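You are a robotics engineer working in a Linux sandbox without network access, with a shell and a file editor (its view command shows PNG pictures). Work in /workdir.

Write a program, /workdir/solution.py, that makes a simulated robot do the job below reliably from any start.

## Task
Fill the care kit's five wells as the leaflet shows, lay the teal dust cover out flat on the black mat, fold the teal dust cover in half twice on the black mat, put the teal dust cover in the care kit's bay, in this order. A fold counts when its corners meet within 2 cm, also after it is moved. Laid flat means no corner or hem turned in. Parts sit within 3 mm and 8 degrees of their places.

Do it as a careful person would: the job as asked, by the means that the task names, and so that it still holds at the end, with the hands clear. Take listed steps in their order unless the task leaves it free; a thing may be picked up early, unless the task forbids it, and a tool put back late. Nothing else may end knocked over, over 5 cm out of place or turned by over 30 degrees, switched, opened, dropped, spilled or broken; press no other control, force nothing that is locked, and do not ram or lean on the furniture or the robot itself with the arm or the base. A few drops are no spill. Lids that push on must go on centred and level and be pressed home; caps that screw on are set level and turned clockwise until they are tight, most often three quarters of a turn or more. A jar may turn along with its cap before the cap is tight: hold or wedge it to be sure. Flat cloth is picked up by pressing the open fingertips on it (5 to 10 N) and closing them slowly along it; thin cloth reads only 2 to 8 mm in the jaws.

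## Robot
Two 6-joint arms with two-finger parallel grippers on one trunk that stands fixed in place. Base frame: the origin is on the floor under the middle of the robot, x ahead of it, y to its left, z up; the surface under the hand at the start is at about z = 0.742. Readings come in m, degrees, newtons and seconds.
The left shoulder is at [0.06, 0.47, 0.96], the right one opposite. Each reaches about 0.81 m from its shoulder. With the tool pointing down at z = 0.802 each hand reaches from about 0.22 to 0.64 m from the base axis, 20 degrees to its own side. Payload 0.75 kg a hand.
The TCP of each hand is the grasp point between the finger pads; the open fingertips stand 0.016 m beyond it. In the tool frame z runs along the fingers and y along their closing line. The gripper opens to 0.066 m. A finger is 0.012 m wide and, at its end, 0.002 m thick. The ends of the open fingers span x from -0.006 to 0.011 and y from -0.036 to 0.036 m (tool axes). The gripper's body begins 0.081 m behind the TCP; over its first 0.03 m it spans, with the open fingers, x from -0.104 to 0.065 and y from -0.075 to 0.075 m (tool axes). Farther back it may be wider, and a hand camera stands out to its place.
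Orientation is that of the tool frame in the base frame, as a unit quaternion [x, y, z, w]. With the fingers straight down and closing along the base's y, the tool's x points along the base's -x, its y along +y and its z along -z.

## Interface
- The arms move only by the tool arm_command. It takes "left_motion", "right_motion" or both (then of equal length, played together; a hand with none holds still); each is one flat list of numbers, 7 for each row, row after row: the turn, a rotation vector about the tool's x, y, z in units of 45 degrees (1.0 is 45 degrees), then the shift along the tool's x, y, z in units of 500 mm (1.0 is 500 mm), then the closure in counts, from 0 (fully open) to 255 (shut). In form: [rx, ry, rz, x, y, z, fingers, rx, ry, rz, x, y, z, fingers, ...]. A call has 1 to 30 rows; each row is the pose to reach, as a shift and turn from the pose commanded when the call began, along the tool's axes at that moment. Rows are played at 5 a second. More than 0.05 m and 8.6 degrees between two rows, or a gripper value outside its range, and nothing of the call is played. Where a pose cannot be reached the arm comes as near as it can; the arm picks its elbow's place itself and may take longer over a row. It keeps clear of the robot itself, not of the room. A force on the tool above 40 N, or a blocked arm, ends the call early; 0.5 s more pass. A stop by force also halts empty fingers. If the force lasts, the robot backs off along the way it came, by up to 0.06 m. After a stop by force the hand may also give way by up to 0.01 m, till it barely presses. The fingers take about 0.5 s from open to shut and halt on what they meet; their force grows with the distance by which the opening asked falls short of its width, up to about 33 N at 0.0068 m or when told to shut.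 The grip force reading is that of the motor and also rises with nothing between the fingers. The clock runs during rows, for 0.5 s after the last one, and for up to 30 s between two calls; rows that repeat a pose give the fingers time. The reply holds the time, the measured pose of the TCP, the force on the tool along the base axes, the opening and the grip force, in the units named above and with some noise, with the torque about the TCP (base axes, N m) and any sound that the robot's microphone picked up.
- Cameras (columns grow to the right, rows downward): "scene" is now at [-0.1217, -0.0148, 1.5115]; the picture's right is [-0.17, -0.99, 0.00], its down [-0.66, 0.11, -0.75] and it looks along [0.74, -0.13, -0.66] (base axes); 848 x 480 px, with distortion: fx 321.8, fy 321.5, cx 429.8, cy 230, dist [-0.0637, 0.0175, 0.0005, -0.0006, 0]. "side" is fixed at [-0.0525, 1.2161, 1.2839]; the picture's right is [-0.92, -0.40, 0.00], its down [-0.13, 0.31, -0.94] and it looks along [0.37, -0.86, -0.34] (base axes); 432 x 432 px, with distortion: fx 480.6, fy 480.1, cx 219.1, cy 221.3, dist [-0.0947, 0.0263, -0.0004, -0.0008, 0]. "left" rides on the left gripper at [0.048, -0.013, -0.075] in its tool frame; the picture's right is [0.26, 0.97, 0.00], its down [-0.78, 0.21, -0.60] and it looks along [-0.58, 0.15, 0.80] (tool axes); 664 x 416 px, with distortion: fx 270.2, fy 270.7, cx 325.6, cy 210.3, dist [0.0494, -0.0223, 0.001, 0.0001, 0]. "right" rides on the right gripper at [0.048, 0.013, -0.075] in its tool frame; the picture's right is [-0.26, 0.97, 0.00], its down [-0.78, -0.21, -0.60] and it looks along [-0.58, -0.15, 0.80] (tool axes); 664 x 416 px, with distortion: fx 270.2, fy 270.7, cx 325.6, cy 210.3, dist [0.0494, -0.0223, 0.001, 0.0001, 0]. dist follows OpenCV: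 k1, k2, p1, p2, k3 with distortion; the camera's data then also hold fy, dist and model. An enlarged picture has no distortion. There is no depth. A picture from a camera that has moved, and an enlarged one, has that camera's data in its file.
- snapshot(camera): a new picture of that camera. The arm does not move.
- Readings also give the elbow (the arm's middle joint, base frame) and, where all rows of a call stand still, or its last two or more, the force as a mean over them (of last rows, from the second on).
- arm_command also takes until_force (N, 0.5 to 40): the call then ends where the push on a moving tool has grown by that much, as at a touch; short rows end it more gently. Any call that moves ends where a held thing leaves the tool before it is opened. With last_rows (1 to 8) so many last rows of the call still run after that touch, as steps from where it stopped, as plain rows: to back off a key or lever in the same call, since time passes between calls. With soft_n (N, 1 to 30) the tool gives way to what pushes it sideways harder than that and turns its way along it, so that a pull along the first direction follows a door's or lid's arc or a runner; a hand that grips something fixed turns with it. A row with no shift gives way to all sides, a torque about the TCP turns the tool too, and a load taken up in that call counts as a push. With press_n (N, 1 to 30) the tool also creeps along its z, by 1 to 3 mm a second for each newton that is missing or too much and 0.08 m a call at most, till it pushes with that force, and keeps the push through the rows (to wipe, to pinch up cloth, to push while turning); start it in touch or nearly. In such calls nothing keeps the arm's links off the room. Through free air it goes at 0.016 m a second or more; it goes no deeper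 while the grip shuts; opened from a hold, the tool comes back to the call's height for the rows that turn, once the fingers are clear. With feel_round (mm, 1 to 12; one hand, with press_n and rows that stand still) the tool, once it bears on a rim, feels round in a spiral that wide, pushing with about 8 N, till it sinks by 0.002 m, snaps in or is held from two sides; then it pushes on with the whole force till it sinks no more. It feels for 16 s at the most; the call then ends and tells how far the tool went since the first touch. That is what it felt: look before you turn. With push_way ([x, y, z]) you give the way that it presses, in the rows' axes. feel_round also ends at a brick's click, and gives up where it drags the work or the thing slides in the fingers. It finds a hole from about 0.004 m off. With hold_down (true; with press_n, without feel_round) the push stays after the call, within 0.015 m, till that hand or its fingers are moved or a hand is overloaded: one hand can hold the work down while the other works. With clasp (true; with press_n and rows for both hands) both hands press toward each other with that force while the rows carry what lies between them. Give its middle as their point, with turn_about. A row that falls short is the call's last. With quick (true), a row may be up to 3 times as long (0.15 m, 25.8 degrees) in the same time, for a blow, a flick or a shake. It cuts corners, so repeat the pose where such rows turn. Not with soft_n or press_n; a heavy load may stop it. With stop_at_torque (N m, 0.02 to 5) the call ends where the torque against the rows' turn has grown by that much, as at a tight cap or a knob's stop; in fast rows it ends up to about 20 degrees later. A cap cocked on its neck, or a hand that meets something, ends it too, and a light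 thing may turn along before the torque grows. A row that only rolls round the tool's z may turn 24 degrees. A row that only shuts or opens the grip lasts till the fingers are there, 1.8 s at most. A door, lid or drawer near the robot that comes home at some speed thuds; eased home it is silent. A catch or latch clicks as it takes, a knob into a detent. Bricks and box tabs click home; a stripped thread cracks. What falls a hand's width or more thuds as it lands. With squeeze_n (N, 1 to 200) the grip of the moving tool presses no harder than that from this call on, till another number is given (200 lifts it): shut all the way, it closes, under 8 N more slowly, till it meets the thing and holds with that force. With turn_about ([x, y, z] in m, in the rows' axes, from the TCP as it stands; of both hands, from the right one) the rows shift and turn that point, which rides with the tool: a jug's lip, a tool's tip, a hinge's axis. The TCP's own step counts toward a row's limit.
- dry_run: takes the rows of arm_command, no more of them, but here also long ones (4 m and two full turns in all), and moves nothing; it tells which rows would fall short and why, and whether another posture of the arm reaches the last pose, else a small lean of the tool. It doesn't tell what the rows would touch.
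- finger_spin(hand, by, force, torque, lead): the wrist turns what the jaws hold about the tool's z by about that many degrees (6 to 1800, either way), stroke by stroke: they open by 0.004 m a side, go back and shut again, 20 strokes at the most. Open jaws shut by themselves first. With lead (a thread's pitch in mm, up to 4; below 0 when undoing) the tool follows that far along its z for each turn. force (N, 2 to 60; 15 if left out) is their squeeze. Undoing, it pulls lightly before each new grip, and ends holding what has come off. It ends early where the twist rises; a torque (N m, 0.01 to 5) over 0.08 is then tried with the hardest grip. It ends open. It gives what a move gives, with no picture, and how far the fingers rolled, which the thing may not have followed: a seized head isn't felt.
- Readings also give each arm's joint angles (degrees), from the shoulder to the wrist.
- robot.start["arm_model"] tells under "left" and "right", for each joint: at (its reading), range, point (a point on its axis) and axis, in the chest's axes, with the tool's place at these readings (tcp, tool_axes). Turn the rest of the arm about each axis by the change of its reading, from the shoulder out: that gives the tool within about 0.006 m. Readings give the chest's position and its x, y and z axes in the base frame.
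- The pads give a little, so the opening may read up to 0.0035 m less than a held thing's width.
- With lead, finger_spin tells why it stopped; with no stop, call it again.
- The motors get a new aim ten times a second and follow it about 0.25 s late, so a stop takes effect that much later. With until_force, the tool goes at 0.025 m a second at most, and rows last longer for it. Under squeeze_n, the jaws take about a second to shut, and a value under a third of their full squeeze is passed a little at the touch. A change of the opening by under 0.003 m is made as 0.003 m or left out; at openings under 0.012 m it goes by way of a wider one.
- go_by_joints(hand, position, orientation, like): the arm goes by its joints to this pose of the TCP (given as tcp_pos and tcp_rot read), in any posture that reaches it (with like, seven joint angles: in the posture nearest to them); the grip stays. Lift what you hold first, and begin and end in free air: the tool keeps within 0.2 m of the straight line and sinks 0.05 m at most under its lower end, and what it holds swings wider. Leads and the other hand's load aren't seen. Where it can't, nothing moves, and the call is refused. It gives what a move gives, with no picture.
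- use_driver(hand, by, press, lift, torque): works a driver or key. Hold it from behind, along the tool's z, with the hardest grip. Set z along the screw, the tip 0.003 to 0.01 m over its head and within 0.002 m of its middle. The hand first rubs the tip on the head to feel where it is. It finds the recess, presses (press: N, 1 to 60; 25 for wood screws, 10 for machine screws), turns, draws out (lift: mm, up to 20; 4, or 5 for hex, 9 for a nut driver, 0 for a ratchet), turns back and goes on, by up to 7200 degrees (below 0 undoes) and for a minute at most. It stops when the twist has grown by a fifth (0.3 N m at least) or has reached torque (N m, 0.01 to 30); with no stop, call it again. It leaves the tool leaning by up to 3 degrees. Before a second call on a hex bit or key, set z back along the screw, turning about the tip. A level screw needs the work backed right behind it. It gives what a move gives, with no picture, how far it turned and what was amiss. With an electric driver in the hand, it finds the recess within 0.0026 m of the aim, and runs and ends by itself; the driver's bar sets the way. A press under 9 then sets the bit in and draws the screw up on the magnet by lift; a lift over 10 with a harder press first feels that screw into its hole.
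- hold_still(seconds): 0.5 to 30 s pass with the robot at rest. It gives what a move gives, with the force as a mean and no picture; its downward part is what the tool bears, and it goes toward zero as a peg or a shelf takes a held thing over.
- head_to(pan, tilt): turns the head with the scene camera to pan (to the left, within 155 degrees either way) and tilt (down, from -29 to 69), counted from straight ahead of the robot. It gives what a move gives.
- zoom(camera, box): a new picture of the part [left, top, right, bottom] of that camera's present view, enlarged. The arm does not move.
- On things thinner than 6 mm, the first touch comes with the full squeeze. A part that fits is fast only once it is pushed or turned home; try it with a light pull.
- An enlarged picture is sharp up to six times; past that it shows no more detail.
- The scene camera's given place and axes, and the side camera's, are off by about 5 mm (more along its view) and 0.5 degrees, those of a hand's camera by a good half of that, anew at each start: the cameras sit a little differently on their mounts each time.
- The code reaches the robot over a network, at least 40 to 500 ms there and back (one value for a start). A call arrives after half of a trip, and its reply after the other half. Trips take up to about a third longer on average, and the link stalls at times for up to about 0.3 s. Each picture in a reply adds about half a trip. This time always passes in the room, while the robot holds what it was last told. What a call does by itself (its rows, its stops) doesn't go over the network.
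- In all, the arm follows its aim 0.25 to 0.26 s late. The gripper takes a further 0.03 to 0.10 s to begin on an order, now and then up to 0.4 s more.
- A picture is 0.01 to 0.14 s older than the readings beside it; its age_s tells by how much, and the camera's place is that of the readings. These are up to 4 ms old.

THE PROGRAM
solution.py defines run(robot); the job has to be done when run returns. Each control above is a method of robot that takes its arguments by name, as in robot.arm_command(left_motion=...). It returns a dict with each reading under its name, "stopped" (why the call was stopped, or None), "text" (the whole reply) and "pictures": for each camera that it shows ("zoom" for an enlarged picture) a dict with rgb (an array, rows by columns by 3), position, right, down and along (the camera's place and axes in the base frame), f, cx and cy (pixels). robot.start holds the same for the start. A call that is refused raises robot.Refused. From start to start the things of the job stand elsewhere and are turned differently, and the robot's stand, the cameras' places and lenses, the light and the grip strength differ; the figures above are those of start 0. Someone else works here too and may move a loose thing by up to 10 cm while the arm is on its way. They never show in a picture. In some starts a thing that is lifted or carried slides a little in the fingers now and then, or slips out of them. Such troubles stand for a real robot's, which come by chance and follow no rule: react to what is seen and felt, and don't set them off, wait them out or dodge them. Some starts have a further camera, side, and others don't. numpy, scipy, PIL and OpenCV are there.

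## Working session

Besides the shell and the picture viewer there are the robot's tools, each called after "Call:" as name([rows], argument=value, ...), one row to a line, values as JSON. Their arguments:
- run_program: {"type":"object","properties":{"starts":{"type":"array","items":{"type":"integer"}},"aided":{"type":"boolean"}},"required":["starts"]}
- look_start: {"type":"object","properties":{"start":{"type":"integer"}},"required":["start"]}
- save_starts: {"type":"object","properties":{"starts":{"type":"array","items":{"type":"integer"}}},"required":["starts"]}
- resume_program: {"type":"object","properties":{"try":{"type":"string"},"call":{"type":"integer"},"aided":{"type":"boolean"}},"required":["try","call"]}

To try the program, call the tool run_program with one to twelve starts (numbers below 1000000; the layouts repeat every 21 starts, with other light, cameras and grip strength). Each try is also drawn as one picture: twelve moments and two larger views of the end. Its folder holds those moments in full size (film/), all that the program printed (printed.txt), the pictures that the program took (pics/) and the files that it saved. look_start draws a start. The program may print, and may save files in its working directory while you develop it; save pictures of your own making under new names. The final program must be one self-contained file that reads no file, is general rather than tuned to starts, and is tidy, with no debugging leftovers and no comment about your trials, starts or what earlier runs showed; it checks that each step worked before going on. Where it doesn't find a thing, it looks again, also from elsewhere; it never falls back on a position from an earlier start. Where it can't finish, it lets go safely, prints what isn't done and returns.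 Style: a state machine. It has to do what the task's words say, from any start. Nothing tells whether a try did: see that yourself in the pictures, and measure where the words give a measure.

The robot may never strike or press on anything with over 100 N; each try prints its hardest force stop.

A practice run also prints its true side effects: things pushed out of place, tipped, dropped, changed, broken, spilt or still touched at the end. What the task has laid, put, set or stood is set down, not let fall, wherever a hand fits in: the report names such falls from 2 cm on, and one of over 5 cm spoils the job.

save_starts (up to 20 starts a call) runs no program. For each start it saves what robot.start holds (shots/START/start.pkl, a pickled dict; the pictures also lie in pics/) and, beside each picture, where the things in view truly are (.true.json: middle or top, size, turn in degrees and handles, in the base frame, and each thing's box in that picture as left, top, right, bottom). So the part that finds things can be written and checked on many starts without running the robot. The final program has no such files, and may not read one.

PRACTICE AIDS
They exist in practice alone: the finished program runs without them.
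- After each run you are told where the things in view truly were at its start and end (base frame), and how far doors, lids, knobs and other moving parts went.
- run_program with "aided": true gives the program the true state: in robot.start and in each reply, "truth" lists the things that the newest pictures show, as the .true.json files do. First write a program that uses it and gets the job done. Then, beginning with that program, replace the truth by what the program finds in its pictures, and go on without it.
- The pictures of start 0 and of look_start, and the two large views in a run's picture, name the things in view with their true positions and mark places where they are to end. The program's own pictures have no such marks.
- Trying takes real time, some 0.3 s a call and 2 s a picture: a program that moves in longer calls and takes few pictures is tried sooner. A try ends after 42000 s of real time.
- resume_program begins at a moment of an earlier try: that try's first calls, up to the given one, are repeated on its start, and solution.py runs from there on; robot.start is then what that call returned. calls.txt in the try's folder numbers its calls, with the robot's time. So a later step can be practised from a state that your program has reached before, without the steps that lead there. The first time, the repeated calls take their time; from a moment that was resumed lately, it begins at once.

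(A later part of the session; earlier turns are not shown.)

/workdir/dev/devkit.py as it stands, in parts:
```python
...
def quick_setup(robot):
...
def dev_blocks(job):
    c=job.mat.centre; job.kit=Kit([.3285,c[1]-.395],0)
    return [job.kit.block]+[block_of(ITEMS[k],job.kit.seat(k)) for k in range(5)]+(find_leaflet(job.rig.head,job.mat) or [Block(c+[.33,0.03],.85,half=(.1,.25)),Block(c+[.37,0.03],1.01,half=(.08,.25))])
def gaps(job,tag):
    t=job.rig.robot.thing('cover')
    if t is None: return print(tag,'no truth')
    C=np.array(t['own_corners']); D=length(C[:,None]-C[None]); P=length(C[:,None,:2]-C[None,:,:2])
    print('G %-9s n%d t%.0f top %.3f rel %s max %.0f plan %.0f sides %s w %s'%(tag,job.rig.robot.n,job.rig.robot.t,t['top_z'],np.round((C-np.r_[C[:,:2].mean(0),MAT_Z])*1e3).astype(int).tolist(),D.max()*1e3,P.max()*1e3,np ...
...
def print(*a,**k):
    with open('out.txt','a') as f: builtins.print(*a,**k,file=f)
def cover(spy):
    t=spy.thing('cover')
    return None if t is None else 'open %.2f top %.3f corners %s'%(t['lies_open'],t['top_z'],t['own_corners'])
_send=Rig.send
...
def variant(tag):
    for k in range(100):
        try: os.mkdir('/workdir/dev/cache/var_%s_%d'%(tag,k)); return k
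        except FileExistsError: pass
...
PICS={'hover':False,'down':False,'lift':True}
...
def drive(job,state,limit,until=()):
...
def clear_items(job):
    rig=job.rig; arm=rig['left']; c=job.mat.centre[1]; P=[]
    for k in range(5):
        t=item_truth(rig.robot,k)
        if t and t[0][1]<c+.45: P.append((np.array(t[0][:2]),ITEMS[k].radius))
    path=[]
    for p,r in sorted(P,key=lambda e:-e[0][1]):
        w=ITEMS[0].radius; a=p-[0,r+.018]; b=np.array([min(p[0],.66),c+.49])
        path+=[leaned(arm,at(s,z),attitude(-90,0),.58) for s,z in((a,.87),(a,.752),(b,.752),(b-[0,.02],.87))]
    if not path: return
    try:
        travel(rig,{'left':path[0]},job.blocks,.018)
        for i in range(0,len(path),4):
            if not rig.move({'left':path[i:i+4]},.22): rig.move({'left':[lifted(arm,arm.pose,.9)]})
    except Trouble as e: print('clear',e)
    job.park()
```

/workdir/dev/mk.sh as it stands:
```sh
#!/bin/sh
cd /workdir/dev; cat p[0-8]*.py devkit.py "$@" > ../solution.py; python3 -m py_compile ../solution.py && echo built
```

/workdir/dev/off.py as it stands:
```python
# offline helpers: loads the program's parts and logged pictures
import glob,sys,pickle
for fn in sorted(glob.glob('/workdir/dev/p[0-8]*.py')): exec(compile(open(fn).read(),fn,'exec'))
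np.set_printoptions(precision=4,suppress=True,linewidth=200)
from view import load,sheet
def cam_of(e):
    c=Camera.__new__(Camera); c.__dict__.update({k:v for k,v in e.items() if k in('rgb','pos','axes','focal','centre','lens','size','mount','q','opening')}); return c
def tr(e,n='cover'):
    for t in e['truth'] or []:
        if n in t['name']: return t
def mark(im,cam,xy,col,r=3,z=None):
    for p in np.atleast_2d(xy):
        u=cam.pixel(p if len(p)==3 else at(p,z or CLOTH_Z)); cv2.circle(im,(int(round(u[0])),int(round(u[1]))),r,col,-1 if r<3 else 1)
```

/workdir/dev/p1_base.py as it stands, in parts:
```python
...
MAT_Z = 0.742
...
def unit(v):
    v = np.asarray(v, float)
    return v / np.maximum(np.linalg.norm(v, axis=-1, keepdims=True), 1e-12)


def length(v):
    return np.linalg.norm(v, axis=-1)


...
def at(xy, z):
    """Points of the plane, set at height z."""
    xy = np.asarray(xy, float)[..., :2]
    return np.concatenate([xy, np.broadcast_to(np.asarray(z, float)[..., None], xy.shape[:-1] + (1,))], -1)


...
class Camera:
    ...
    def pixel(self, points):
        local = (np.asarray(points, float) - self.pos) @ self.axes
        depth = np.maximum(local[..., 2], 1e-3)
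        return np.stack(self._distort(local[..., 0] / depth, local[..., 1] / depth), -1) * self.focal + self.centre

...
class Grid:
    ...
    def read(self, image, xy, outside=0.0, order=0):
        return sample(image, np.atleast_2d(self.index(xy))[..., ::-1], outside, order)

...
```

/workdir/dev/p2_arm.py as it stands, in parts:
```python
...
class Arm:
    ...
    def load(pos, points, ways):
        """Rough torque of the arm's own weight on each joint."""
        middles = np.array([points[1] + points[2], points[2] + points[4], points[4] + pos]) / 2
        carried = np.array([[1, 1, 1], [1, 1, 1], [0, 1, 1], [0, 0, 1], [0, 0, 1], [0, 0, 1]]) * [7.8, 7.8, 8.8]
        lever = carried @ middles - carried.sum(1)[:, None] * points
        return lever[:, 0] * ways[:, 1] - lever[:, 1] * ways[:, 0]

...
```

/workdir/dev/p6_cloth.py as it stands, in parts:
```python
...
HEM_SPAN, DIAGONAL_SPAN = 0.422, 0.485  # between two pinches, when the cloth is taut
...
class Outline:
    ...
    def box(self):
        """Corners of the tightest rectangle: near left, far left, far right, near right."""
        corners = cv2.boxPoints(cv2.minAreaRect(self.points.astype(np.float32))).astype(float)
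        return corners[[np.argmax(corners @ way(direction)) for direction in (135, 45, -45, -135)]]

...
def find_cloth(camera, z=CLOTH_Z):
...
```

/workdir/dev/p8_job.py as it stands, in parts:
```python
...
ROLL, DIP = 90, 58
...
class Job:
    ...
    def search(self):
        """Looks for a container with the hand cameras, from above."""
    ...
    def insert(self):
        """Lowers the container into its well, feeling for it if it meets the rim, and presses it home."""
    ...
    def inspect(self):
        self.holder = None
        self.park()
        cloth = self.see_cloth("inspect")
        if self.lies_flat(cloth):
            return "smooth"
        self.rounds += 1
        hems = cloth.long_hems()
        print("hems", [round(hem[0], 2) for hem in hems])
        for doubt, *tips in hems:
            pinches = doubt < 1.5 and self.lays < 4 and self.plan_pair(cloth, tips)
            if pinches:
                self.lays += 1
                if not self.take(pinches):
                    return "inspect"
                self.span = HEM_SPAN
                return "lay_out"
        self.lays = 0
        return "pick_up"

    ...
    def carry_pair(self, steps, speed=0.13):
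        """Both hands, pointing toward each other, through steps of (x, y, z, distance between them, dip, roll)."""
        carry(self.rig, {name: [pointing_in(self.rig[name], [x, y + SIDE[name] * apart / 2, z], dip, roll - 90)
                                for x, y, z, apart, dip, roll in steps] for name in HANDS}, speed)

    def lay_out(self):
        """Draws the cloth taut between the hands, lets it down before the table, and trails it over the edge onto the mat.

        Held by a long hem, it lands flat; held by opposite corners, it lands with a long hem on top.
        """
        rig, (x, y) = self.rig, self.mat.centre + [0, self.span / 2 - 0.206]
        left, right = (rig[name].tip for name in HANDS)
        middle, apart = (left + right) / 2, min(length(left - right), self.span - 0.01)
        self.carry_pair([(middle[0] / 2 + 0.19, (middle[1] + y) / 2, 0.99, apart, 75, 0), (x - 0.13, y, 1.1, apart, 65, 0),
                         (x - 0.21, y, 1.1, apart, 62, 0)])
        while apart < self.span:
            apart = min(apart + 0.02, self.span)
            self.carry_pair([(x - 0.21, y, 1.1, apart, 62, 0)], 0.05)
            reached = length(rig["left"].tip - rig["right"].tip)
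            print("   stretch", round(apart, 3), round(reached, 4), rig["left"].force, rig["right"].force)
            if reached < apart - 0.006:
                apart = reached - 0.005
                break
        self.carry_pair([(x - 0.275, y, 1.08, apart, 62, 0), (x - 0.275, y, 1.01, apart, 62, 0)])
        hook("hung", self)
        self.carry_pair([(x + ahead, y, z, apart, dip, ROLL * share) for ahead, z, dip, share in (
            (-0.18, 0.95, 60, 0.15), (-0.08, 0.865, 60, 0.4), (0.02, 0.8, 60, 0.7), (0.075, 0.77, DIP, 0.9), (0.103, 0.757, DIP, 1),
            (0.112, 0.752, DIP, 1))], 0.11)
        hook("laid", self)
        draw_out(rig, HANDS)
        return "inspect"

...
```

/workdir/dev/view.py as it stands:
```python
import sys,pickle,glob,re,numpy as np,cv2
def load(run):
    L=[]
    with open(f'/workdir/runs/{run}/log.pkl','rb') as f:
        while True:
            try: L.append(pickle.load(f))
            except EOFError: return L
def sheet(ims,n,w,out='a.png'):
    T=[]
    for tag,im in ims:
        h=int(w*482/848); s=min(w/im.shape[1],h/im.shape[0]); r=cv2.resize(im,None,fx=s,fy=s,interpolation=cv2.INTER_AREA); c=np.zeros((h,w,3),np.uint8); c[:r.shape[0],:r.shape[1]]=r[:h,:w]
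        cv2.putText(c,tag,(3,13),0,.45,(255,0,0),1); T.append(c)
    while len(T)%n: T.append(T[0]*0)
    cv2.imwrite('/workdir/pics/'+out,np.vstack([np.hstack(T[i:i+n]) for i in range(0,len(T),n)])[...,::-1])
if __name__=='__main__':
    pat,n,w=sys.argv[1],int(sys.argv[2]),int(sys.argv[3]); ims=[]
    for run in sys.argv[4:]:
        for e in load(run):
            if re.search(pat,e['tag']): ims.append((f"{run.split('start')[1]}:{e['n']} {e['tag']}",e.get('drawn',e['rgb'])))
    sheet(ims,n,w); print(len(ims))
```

View /workdir/pics/a.png

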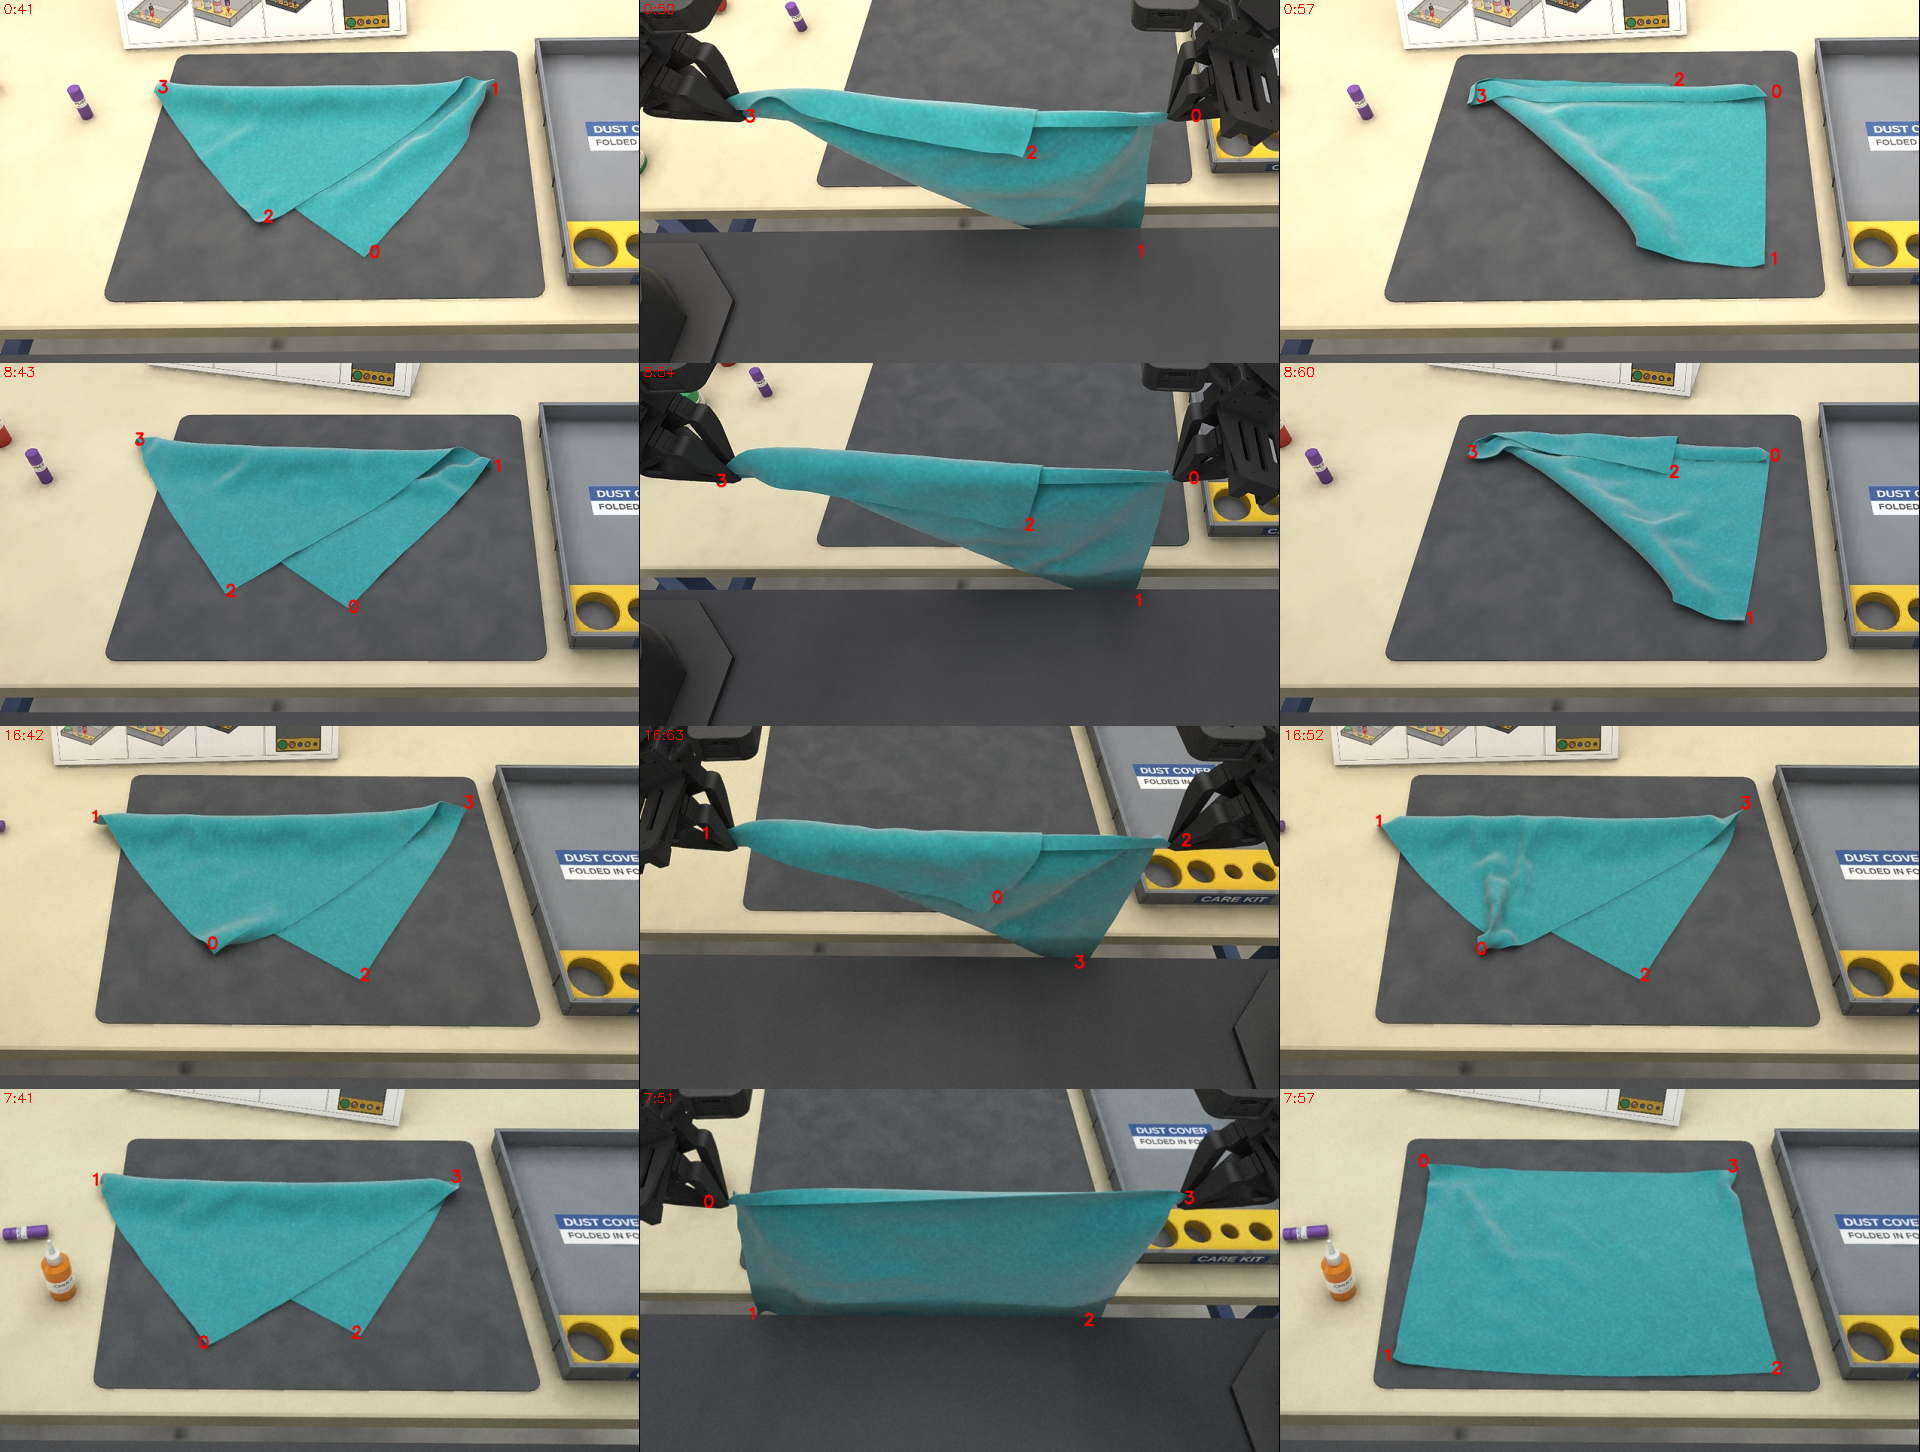

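```bash
cd /workdir/dev; cat > corners.py <<'EOF'
import sys; sys.path.insert(0,'/workdir/dev')
from off import *
T=[]
for run in sys.argv[1:]:
    for e in load(run):
        t=tr(e)
        if e['tag'].startswith('inspect') and t and t['lies_open']>.9:
            cam=cam_of(e); cl=find_cloth(cam); B=cl.box(); C=np.array(t['own_corners']); row=[]
            for b in B:
                u=cam.pixel(at(b+.018*unit(cl.centre-b),MAT_Z)); M=np.array([[2.2,0,110-2.2*u[0]],[0,2.2,75-2.2*u[1]]]); im=cv2.warpAffine(e['rgb'],M,(220,150),flags=cv2.INTER_CUBIC)
                k=np.argmin(length(C[:,:2]-b)); v=M@np.r_[cam.pixel(C[k]),1]; cv2.circle(im,(int(v[0]),int(v[1])),2,(255,0,0),-1); cv2.putText(im,'%s:%d z%.0f'%(run.split('start')[1],e['n'],(C[k,2]-.742)*1e3),(2,12),0,.45,(255,255,0),1); row.append(im)
            T.append(np.hstack(row))
if len(T)%2: T.append(T[0]*0)
cv2.imwrite('/workdir/pics/a.png',np.vstack([np.hstack(T[i:i+2]) for i in range(0,len(T),2)])[...,::-1])
EOF
python3 corners.py 084_start{2,4,7,9,19}
```

```text
(no output)
```

View /workdir/pics/a.png

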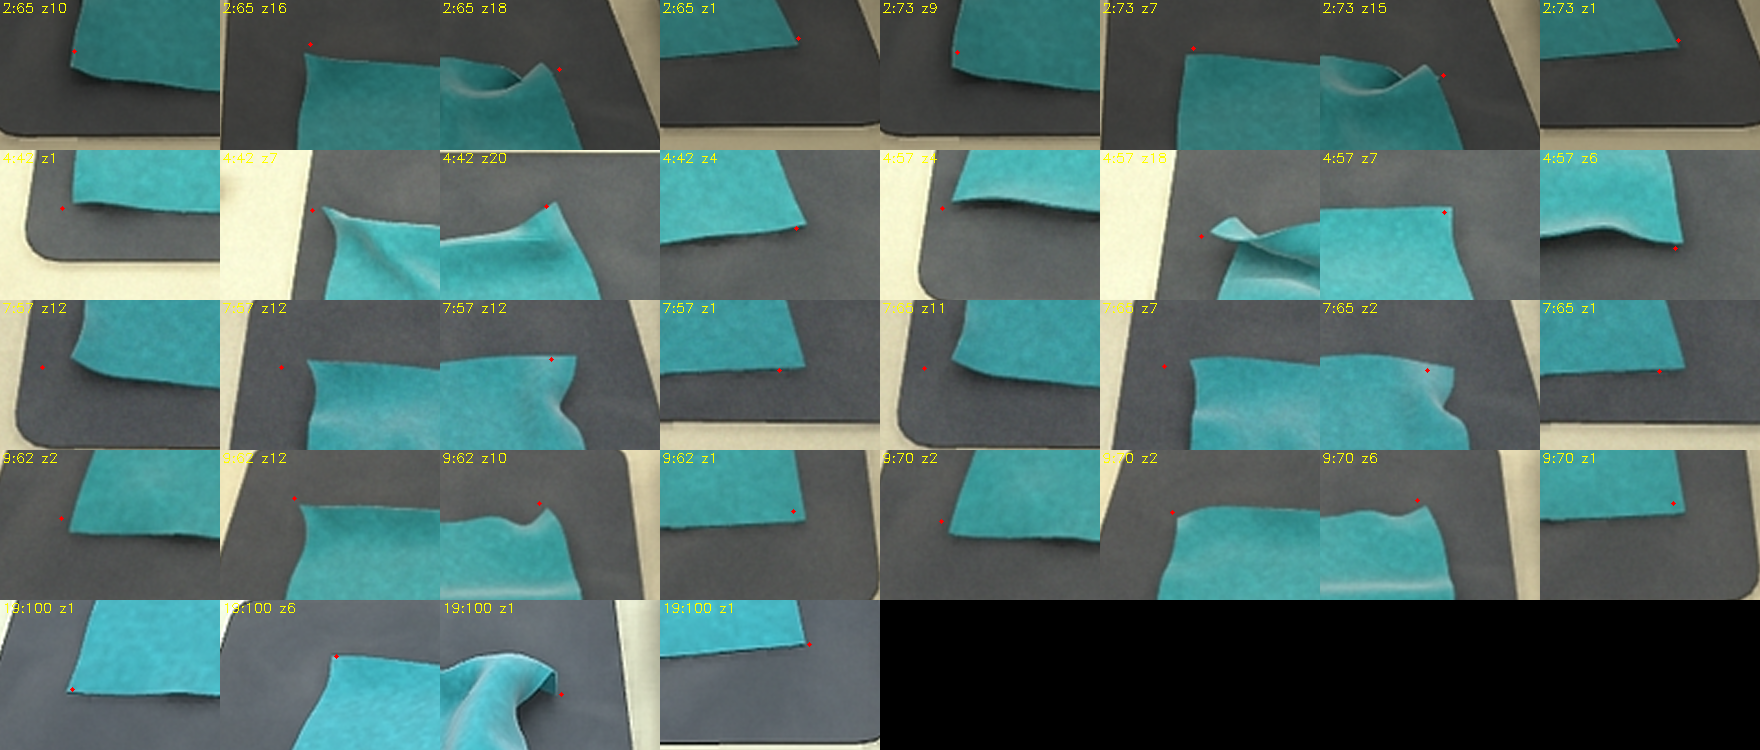

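```bash
cd /workdir/dev; python3 - <<'EOF'
s=open('p8_job.py').read()
s=s.replace("pinches = doubt < 1.5 and self.lays < 4 and","pinches = doubt < min(1.5, hems[0][0] + 0.12) and self.lays < 5 and")
s=s.replace('''        self.carry_pair([(x + ahead, y, z, apart, dip, ROLL * share) for ahead, z, dip, share in (
            (-0.18, 0.95, 60, 0.15), (-0.08, 0.865, 60, 0.4), (0.02, 0.8, 60, 0.7), (0.075, 0.77, DIP, 0.9), (0.103, 0.757, DIP, 1),
            (0.112, 0.752, DIP, 1))], 0.11)''','''        short, roll = (0.0, ROLL) if self.span == HEM_SPAN else (0.04, 0)
        self.carry_pair([(x + ahead - short * share, y, z, apart, dip, roll * share) for ahead, z, dip, share in (
            (-0.18, 0.95, 60, 0.15), (-0.08, 0.865, 60, 0.4), (0.02, 0.8, 60, 0.7), (0.075, 0.77, DIP, 0.9), (0.103, 0.757, DIP, 1),
            (0.112, 0.752, DIP, 1))], 0.11)''')
open('p8_job.py','w').write(s)
s=open('devkit.py').read()
s=s.replace("t[0][1]<c+.45","t[0][1]<c+.42").replace("job.blocks,.018)","job.blocks,.006)").replace("np.array([min(p[0],.66),c+.49])","np.array([np.clip(p[0],.33,.66),c+.45])")
open('devkit.py','w').write(s)
EOF
cat > exp40.py <<'EOF'
def run(robot):
    global JOB,ROLL
    spy,job,rig=quick_setup(robot); JOB=job; PICS.clear()
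    ROLL=(0,45)[variant('r85')%2]
    job.blocks=dev_blocks(job); clear_items(job); t0=spy.t; n=0
    real=job.lies_flat
    job.lies_flat=None; del job.lies_flat
    flat=Job.lies_flat; Job.lies_flat=lambda s,c: flat(s,c) and s.lays>=3
    drive(job,'inspect',t0+210,('smooth',))
EOF
./mk.sh exp40.py
cat > lays.sh <<'EOF'
cd /workdir/runs; for d in $(ls -d $1_start* | sort -V); do echo "=== $d"; grep -E "LAID|SEE insp|flat\?|SLIP|TROUBLE|missed|STATE (pick|smooth)|Error" $d/out.txt | python3 -c "
import sys,re,ast,numpy as np
pre=''
for l in sys.stdin:
    l=l.rstrip()
    if l.startswith('SEE'):
        m=re.search(r'(\[\[.*?\]\])',l)
        if m:
            C=np.array(ast.literal_eval(m.group(1))); print('  ',pre,l.split()[1],l.split()[2],l.split()[4],'z',np.round((C[:,2]-.742)*1e3).astype(int),'far',(C[:,0]>.5).astype(int),'sides',np.round(np.linalg.norm(C-np.roll(C,-1,0),axis=1)*1e3).astype(int)); pre=''
    elif l.startswith('LAID'): pre=re.sub(r'\.0\b','',l[5:]).replace(', ',',')
    elif l.startswith('flat?'): pass
    else: print('  ',re.sub(r'np.float64','',l)[:130])
"; done
EOF
```

```text
built
```

Call:
run_program(starts=[0,1,2,3,5,6,8,10,11,14,15,16], aided=true)

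```text
start 0: the program ran to its end; ended at 210 s after 84 calls; force stops 0; side effects: none; picture: runs/085_start0/film.png
truly, at the start (base frame, m): small grease tub middle [0.309, 0.429, 0.764], turned 64.0 degrees; oil dropper bottle middle [0.455, 0.404, 0.789], turned -153.0 degrees; spare tap tube middle [0.472, 0.466, 0.784], turned -106.0 degrees; push grease gun middle [0.605, 0.455, 0.789], turned 47.0 degrees; fuse vial middle [0.557, 0.459, 0.768], turned -100.0 degrees; teal dust cover middle [0.506, 0.051, 0.767], its own corners [[0.529, 0.1, 0.743], [0.612, 0.043, 0.744], [0.464, 0.088, 0.779], [0.361, 0.024, 0.743]], 18% lying open; black mat top [0.48, 0.12, 0.742], turned -90.0 degrees; care kit's bay top [0.515, -0.275, 0.744], turned -90.0 degrees; care kit case middle [0.482, -0.275, 0.757], turned -90.0 degrees
truly, at the end (base frame, m): small grease tub middle [0.329, 0.593, 0.764], turned 67.0 degrees; oil dropper bottle middle [0.456, 0.581, 0.789], turned -142.0 degrees; spare tap tube middle [0.469, 0.643, 0.751], turned 176.0 degrees; push grease gun middle [0.627, 0.616, 0.753], turned -18.0 degrees; fuse vial middle [0.566, 0.544, 0.748], turned 168.0 degrees; teal dust cover middle [0.472, 0.12, 0.744], its own corners [[0.334, -0.103, 0.748], [0.616, -0.085, 0.744], [0.601, 0.332, 0.77], [0.307, 0.332, 0.743]], 95% lying open; black mat top [0.48, 0.12, 0.742], turned -90.0 degrees; care kit's bay top [0.515, -0.275, 0.744], turned -90.0 degrees

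start 1: the program ran to its end; ended at 120 s after 55 calls; force stops 0; side effects: kit cover is still touched; picture: runs/085_start1/film.png
truly, at the start (base frame, m): small grease tub middle [0.551, 0.331, 0.765], turned -171.0 degrees; oil dropper bottle middle [0.507, 0.396, 0.789], turned 150.0 degrees; spare tap tube middle [0.313, 0.494, 0.784], turned -66.0 degrees; push grease gun middle [0.388, 0.386, 0.789], turned -175.0 degrees; fuse vial middle [0.573, 0.502, 0.768], turned -5.0 degrees; teal dust cover middle [0.497, 0.06, 0.762], its own corners [[0.512, 0.115, 0.743], [0.608, 0.097, 0.743], [0.414, 0.062, 0.754], [0.345, 0.026, 0.743]], 21% lying open; black mat top [0.48, 0.07, 0.742], turned -90.0 degrees; care kit's bay top [0.515, -0.325, 0.744], turned -90.0 degrees; care kit case middle [0.482, -0.325, 0.757], turned -90.0 degrees
truly, at the end (base frame, m): small grease tub middle [0.551, 0.546, 0.764], turned -175.0 degrees; oil dropper bottle middle [0.45, 0.632, 0.757], turned 94.0 degrees; spare tap tube middle [0.313, 0.494, 0.784], turned -66.0 degrees; push grease gun middle [0.625, 0.623, 0.754], turned -153.0 degrees; fuse vial middle [0.581, 0.51, 0.768], turned -6.0 degrees; teal dust cover middle [0.249, 0.274, 0.868], its own corners [[0.24, 0.391, 0.722], [0.21, 0.177, 0.63], [0.298, 0.274, 0.864], [0.27, 0.288, 1.077]], 12% lying open; black mat top [0.48, 0.07, 0.742], turned -90.0 degrees; care kit's bay top [0.515, -0.325, 0.744], turned -90.0 degrees; care kit case middle [0.482, -0.325, 0.757], turned -90.0 degrees

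start 2: the program ran to its end; ended at 251 s after 95 calls; force stops 0; side effects: none; picture: runs/085_start2/film.png
truly, at the start (base frame, m): small grease tub middle [0.314, 0.096, 0.764], turned -86.0 degrees; oil dropper bottle middle [0.376, 0.255, 0.789], turned -178.0 degrees; spare tap tube middle [0.378, 0.164, 0.784], turned -102.0 degrees; push grease gun middle [0.469, 0.33, 0.789], turned 18.0 degrees; fuse vial middle [0.549, 0.128, 0.768], turned 152.0 degrees; teal dust cover middle [0.489, -0.123, 0.767], its own corners [[0.524, -0.077, 0.743], [0.592, -0.155, 0.743], [0.504, -0.099, 0.806], [0.324, -0.089, 0.743]], 21% lying open; black mat top [0.48, -0.18, 0.742], turned -90.0 degrees; care kit's bay top [0.515, -0.575, 0.744], turned -90.0 degrees; care kit case middle [0.482, -0.575, 0.757], turned -90.0 degrees; care kit leaflet middle [0.801, -0.129, 0.873], turned -92.0 degrees
truly, at the end (base frame, m): small grease tub middle [0.323, 0.292, 0.764], turned -78.0 degrees; oil dropper bottle middle [0.363, 0.29, 0.789], turned -167.0 degrees; spare tap tube middle [0.393, 0.272, 0.751], turned 112.0 degrees; push grease gun middle [0.469, 0.33, 0.789], turned 18.0 degrees; fuse vial middle [0.519, 0.217, 0.748], turned 6.0 degrees; teal dust cover middle [0.475, -0.164, 0.743], its own corners [[0.317, -0.376, 0.743], [0.623, -0.383, 0.743], [0.635, 0.04, 0.764], [0.329, 0.058, 0.744]], 98% lying open; black mat top [0.48, -0.18, 0.742], turned -90.0 degrees; care kit's bay top [0.515, -0.575, 0.744], turned -90.0 degrees; care kit case middle [0.482, -0.575, 0.757], turned -90.0 degrees; care kit leaflet middle [0.801, -0.129, 0.873], turned -92.0 degrees

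start 3: the program ran to its end; ended at 249 s after 98 calls; force stops 0; side effects: none; picture: runs/085_start3/film.png
truly, at the start (base frame, m): small grease tub middle [0.44, 0.466, 0.764], turned 74.0 degrees; oil dropper bottle middle [0.327, 0.223, 0.789], turned 61.0 degrees; spare tap tube middle [0.359, 0.294, 0.784], turned -77.0 degrees; push grease gun middle [0.532, 0.251, 0.789], turned 36.0 degrees; fuse vial middle [0.407, 0.275, 0.768], turned -98.0 degrees; teal dust cover middle [0.46, -0.152, 0.767], its own corners [[0.502, -0.112, 0.743], [0.579, -0.156, 0.743], [0.43, -0.1, 0.767], [0.304, -0.143, 0.743]], 20% lying open; black mat top [0.48, -0.08, 0.742], turned -90.0 degrees; care kit's bay top [0.515, -0.475, 0.744], turned -90.0 degrees
truly, at the end (base frame, m): small grease tub middle [0.44, 0.466, 0.764], turned 74.0 degrees; oil dropper bottle middle [0.329, 0.373, 0.789], turned 53.0 degrees; spare tap tube middle [0.353, 0.405, 0.75], turned 8.0 degrees; push grease gun middle [0.539, 0.414, 0.754], turned -8.0 degrees; fuse vial middle [0.409, 0.337, 0.748], turned 176.0 degrees; teal dust cover middle [0.495, -0.018, 0.746], its own corners [[0.578, 0.185, 0.741], [0.401, 0.112, 0.749], [0.568, -0.285, 0.757], [0.308, -0.128, 0.753]], 59% lying open; black mat top [0.48, -0.08, 0.742], turned -90.0 degrees; care kit's bay top [0.515, -0.475, 0.744], turned -90.0 degrees; care kit case middle [0.482, -0.475, 0.757], turned -90.0 degrees; care kit leaflet middle [0.795, 0.004, 0.873], turned -91.0 degrees

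start 5: the program ran to its end; ended at 123 s after 60 calls; force stops 0; side effects: kit cover is still touched; picture: runs/085_start5/film.png
truly, at the start (base frame, m): small grease tub middle [0.421, 0.277, 0.764], turned -158.0 degrees; oil dropper bottle middle [0.341, 0.247, 0.789], turned -169.0 degrees; spare tap tube middle [0.401, 0.357, 0.784], turned -85.0 degrees; push grease gun middle [0.429, 0.191, 0.789], turned 27.0 degrees; fuse vial middle [0.29, 0.202, 0.768], turned -23.0 degrees; teal dust cover middle [0.522, -0.07, 0.766], its own corners [[0.559, -0.017, 0.743], [0.627, -0.089, 0.743], [0.496, -0.043, 0.797], [0.359, -0.088, 0.743]], 21% lying open; black mat top [0.48, -0.08, 0.742], turned -90.0 degrees; care kit's bay top [0.515, -0.475, 0.744], turned -90.0 degrees; care kit case middle [0.482, -0.475, 0.757], turned -90.0 degrees
truly, at the end (base frame, m): small grease tub middle [0.42, 0.423, 0.764], turned -153.0 degrees; oil dropper bottle middle [0.342, 0.377, 0.789], turned -175.0 degrees; spare tap tube middle [0.389, 0.38, 0.784], turned -53.0 degrees; push grease gun middle [0.469, 0.396, 0.754], turned 142.0 degrees; fuse vial middle [0.298, 0.252, 0.748], turned -8.0 degrees; teal dust cover middle [0.249, -0.255, 0.858], its own corners [[0.292, -0.313, 0.743], [0.22, -0.164, 0.621], [0.317, -0.282, 0.818], [0.269, -0.298, 1.105]], 14% lying open; black mat top [0.48, -0.08, 0.742], turned -90.0 degrees; care kit's bay top [0.515, -0.475, 0.744], turned -90.0 degrees; care kit case middle [0.482, -0.475, 0.757], turned -90.0 degrees

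start 6: the program ran to its end; ended at 246 s after 91 calls; force stops 0; side effects: kit cover is still touched; picture: runs/085_start6/film.png
truly, at the start (base frame, m): small grease tub middle [0.476, 0.448, 0.764], turned -158.0 degrees; oil dropper bottle middle [0.375, 0.445, 0.789], turned -63.0 degrees; spare tap tube middle [0.349, 0.532, 0.784], turned -112.0 degrees; push grease gun middle [0.523, 0.556, 0.789], turned 86.0 degrees; fuse vial middle [0.319, 0.467, 0.768], turned -177.0 degrees; teal dust cover middle [0.497, 0.111, 0.766], its own corners [[0.535, 0.154, 0.743], [0.608, 0.08, 0.745], [0.532, 0.127, 0.809], [0.351, 0.154, 0.743]], 18% lying open; black mat top [0.48, 0.12, 0.742], turned -90.0 degrees; care kit's bay top [0.515, -0.275, 0.744], turned -90.0 degrees; care kit case middle [0.482, -0.275, 0.757], turned -90.0 degrees
truly, at the end (base frame, m): small grease tub middle [0.482, 0.597, 0.764], turned -166.0 degrees; oil dropper bottle middle [0.38, 0.571, 0.789], turned -71.0 degrees; spare tap tube middle [0.353, 0.586, 0.751], turned 168.0 degrees; push grease gun middle [0.523, 0.556, 0.789], turned 86.0 degrees; fuse vial middle [0.319, 0.538, 0.748], turned 177.0 degrees; teal dust cover middle [0.469, 0.127, 0.749], its own corners [[0.607, -0.045, 0.797], [0.323, -0.081, 0.757], [0.324, 0.351, 0.743], [0.606, 0.325, 0.804]], 92% lying open; black mat top [0.48, 0.12, 0.742], turned -90.0 degrees; care kit's bay top [0.515, -0.275, 0.744], turned -90.0 degrees; care kit leaflet middle [0.824, 0.252, 0.873], turned -76.0 degrees; care kit case middle [0.482, -0.275, 0.757], turned -90.0 degrees

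start 8: the program ran to its end; ended at 265 s after 102 calls; force stops 0; side effects: none; picture: runs/085_start8/film.png
truly, at the start (base frame, m): small grease tub middle [0.52, 0.424, 0.764], turned 115.0 degrees; oil dropper bottle middle [0.527, 0.607, 0.789], turned 139.0 degrees; spare tap tube middle [0.408, 0.506, 0.784], turned -101.0 degrees; push grease gun middle [0.63, 0.427, 0.789], turned -6.0 degrees; fuse vial middle [0.553, 0.512, 0.768], turned 47.0 degrees; teal dust cover middle [0.485, 0.129, 0.768], its own corners [[0.519, 0.183, 0.743], [0.6, 0.113, 0.743], [0.461, 0.187, 0.775], [0.324, 0.165, 0.743]], 23% lying open; black mat top [0.48, 0.12, 0.742], turned -90.0 degrees; care kit's bay top [0.515, -0.275, 0.744], turned -90.0 degrees; care kit case middle [0.482, -0.275, 0.757], turned -90.0 degrees
truly, at the end (base frame, m): small grease tub middle [0.518, 0.596, 0.764], turned 88.0 degrees; oil dropper bottle middle [0.532, 0.634, 0.789], turned 132.0 degrees; spare tap tube middle [0.409, 0.61, 0.751], turned -119.0 degrees; push grease gun middle [0.618, 0.623, 0.754], turned 10.0 degrees; fuse vial middle [0.561, 0.584, 0.748], turned 179.0 degrees; teal dust cover middle [0.477, 0.136, 0.744], its own corners [[0.307, -0.073, 0.745], [0.622, -0.071, 0.746], [0.647, 0.339, 0.751], [0.343, 0.361, 0.756]], 97% lying open; black mat top [0.48, 0.12, 0.742], turned -90.0 degrees; care kit's bay top [0.515, -0.275, 0.744], turned -90.0 degrees; care kit case middle [0.482, -0.275, 0.757], turned -90.0 degrees; care kit leaflet middle [0.848, 0.223, 0.873], turned -100.0 degrees

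start 10: the program ran to its end; ended at 245 s after 76 calls; force stops 0; side effects: kit cover is still touched; picture: runs/085_start10/film.png
truly, at the start (base frame, m): small grease tub middle [0.395, 0.421, 0.764], turned -59.0 degrees; oil dropper bottle middle [0.548, 0.208, 0.789], turned -84.0 degrees; spare tap tube middle [0.321, 0.266, 0.784], turned -54.0 degrees; push grease gun middle [0.402, 0.249, 0.789], turned 126.0 degrees; fuse vial middle [0.3, 0.203, 0.768], turned -14.0 degrees; teal dust cover middle [0.534, -0.094, 0.767], its own corners [[0.539, -0.053, 0.748], [0.649, -0.088, 0.743], [0.49, -0.056, 0.779], [0.368, -0.116, 0.743]], 20% lying open; black mat top [0.48, -0.08, 0.742], turned -90.0 degrees; care kit's bay top [0.515, -0.475, 0.744], turned -90.0 degrees; care kit case middle [0.482, -0.475, 0.757], turned -90.0 degrees
truly, at the end (base frame, m): small grease tub middle [0.395, 0.426, 0.764], turned -57.0 degrees; oil dropper bottle middle [0.551, 0.371, 0.789], turned -82.0 degrees; spare tap tube middle [0.275, 0.428, 0.751], turned 147.0 degrees; push grease gun middle [0.446, 0.403, 0.754], turned 145.0 degrees; fuse vial middle [0.394, 0.363, 0.748], turned 172.0 degrees; teal dust cover middle [0.482, -0.078, 0.75], its own corners [[0.566, 0.14, 0.758], [0.334, 0.121, 0.779], [0.35, -0.294, 0.777], [0.577, -0.281, 0.758]], 84% lying open; black mat top [0.48, -0.08, 0.742], turned -90.0 degrees; care kit's bay top [0.515, -0.475, 0.744], turned -90.0 degrees; care kit case middle [0.482, -0.475, 0.757], turned -90.0 degrees

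start 11: the program ran to its end; ended at 225 s after 88 calls; force stops 0; side effects: none; picture: runs/085_start11/film.png
truly, at the start (base frame, m): small grease tub middle [0.707, 0.328, 0.764], turned -119.0 degrees; oil dropper bottle middle [0.485, 0.231, 0.789], turned -80.0 degrees; spare tap tube middle [0.289, 0.318, 0.784], turned -93.0 degrees; push grease gun middle [0.511, 0.304, 0.789], turned 8.0 degrees; fuse vial middle [0.359, 0.369, 0.768], turned -63.0 degrees; teal dust cover middle [0.508, -0.102, 0.765], its own corners [[0.541, -0.051, 0.743], [0.619, -0.117, 0.745], [0.497, -0.064, 0.794], [0.35, -0.084, 0.743]], 20% lying open; black mat top [0.48, -0.08, 0.742], turned -90.0 degrees; care kit's bay top [0.515, -0.475, 0.744], turned -90.0 degrees
truly, at the end (base frame, m): small grease tub middle [0.711, 0.35, 0.764], turned -131.0 degrees; oil dropper bottle middle [0.486, 0.376, 0.789], turned -73.0 degrees; spare tap tube middle [0.308, 0.368, 0.751], turned -26.0 degrees; push grease gun middle [0.54, 0.423, 0.754], turned 175.0 degrees; fuse vial middle [0.359, 0.369, 0.768], turned -63.0 degrees; teal dust cover middle [0.463, -0.072, 0.744], its own corners [[0.321, 0.154, 0.743], [0.629, 0.129, 0.758], [0.606, -0.293, 0.756], [0.306, -0.282, 0.743]], 97% lying open; black mat top [0.48, -0.08, 0.742], turned -90.0 degrees; care kit's bay top [0.515, -0.475, 0.744], turned -90.0 degrees; care kit case middle [0.482, -0.475, 0.757], turned -90.0 degrees

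start 14: the program ran to its end; ended at 245 s after 90 calls; force stops 0; side effects: kit fuses on the floor; picture: runs/085_start14/film.png
truly, at the start (base frame, m): small grease tub middle [0.394, 0.257, 0.764], turned 177.0 degrees; oil dropper bottle middle [0.665, 0.22, 0.789], turned -61.0 degrees; spare tap tube middle [0.486, 0.221, 0.784], turned -85.0 degrees; push grease gun middle [0.539, 0.243, 0.789], turned 66.0 degrees; fuse vial middle [0.558, 0.312, 0.768], turned 82.0 degrees; teal dust cover middle [0.496, -0.122, 0.766], its own corners [[0.515, -0.067, 0.743], [0.603, -0.107, 0.743], [0.464, -0.082, 0.784], [0.334, -0.15, 0.743]], 21% lying open; black mat top [0.48, -0.08, 0.742], turned -90.0 degrees; care kit's bay top [0.515, -0.475, 0.744], turned -90.0 degrees; care kit case middle [0.482, -0.475, 0.757], turned -90.0 degrees
truly, at the end (base frame, m): small grease tub middle [0.401, 0.391, 0.764], turned -178.0 degrees; oil dropper bottle middle [0.671, 0.383, 0.789], turned -87.0 degrees; spare tap tube middle [0.491, 0.413, 0.751], turned -1.0 degrees; push grease gun middle [0.461, 0.46, 0.754], turned 133.0 degrees; fuse vial middle [-0.588, -1.043, 0.008], turned 76.0 degrees; teal dust cover middle [0.468, -0.078, 0.744], its own corners [[0.584, 0.138, 0.75], [0.318, 0.138, 0.743], [0.317, -0.299, 0.745], [0.613, -0.282, 0.769]], 95% lying open; black mat top [0.48, -0.08, 0.742], turned -90.0 degrees; care kit's bay top [0.515, -0.475, 0.744], turned -90.0 degrees; care kit case middle [0.482, -0.475, 0.757], turned -90.0 degrees

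start 15: the program ran to its end; ended at 255 s after 92 calls; force stops 0; side effects: none; picture: runs/085_start15/film.png
truly, at the start (base frame, m): small grease tub middle [0.478, 0.512, 0.764], turned -47.0 degrees; oil dropper bottle middle [0.58, 0.491, 0.789], turned 86.0 degrees; spare tap tube middle [0.395, 0.416, 0.784], turned -75.0 degrees; push grease gun middle [0.324, 0.458, 0.789], turned -50.0 degrees; fuse vial middle [0.472, 0.428, 0.768], turned 49.0 degrees; teal dust cover middle [0.471, 0.042, 0.766], its own corners [[0.495, 0.092, 0.743], [0.583, 0.058, 0.743], [0.425, 0.012, 0.779], [0.32, -0.015, 0.743]], 20% lying open; black mat top [0.48, 0.12, 0.742], turned -90.0 degrees; care kit's bay top [0.515, -0.275, 0.744], turned -90.0 degrees; care kit case middle [0.482, -0.275, 0.757], turned -90.0 degrees
truly, at the end (base frame, m): small grease tub middle [0.477, 0.596, 0.764], turned -52.0 degrees; oil dropper bottle middle [0.575, 0.582, 0.789], turned 103.0 degrees; spare tap tube middle [0.389, 0.605, 0.751], turned 1.0 degrees; push grease gun middle [0.317, 0.621, 0.754], turned 6.0 degrees; fuse vial middle [0.479, 0.477, 0.748], turned -8.0 degrees; teal dust cover middle [0.496, 0.138, 0.745], its own corners [[0.363, 0.363, 0.749], [0.578, 0.33, 0.767], [0.591, -0.053, 0.771], [0.338, -0.068, 0.743]], 82% lying open; black mat top [0.48, 0.12, 0.742], turned -90.0 degrees; care kit's bay top [0.515, -0.275, 0.744], turned -90.0 degrees; care kit case middle [0.482, -0.275, 0.757], turned -90.0 degrees; care kit leaflet middle [0.833, 0.217, 0.873], turned -88.0 degrees

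start 16: the program ran to its end; ended at 254 s after 86 calls; force stops 0; side effects: none; picture: runs/085_start16/film.png
truly, at the start (base frame, m): small grease tub middle [0.4, 0.208, 0.764], turned 76.0 degrees; oil dropper bottle middle [0.547, 0.224, 0.789], turned -18.0 degrees; spare tap tube middle [0.307, 0.225, 0.784], turned -81.0 degrees; push grease gun middle [0.285, 0.3, 0.789], turned 111.0 degrees; fuse vial middle [0.569, 0.323, 0.768], turned -88.0 degrees; teal dust cover middle [0.501, -0.098, 0.766], its own corners [[0.502, -0.043, 0.743], [0.598, -0.072, 0.749], [0.442, -0.102, 0.78], [0.358, -0.174, 0.743]], 20% lying open; black mat top [0.48, -0.08, 0.742], turned -90.0 degrees; care kit's bay top [0.515, -0.475, 0.744], turned -90.0 degrees
truly, at the end (base frame, m): small grease tub middle [0.396, 0.393, 0.764], turned 89.0 degrees; oil dropper bottle middle [0.549, 0.436, 0.757], turned -4.0 degrees; spare tap tube middle [0.333, 0.409, 0.751], turned -12.0 degrees; push grease gun middle [0.293, 0.372, 0.754], turned 179.0 degrees; fuse vial middle [0.582, 0.367, 0.748], turned 10.0 degrees; teal dust cover middle [0.464, -0.076, 0.745], its own corners [[0.316, 0.126, 0.756], [0.615, 0.136, 0.765], [0.6, -0.291, 0.757], [0.334, -0.277, 0.744]], 92% lying open; black mat top [0.48, -0.08, 0.742], turned -90.0 degrees; care kit's bay top [0.515, -0.475, 0.744], turned -90.0 degrees; care kit case middle [0.482, -0.475, 0.757], turned -90.0 degrees
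```

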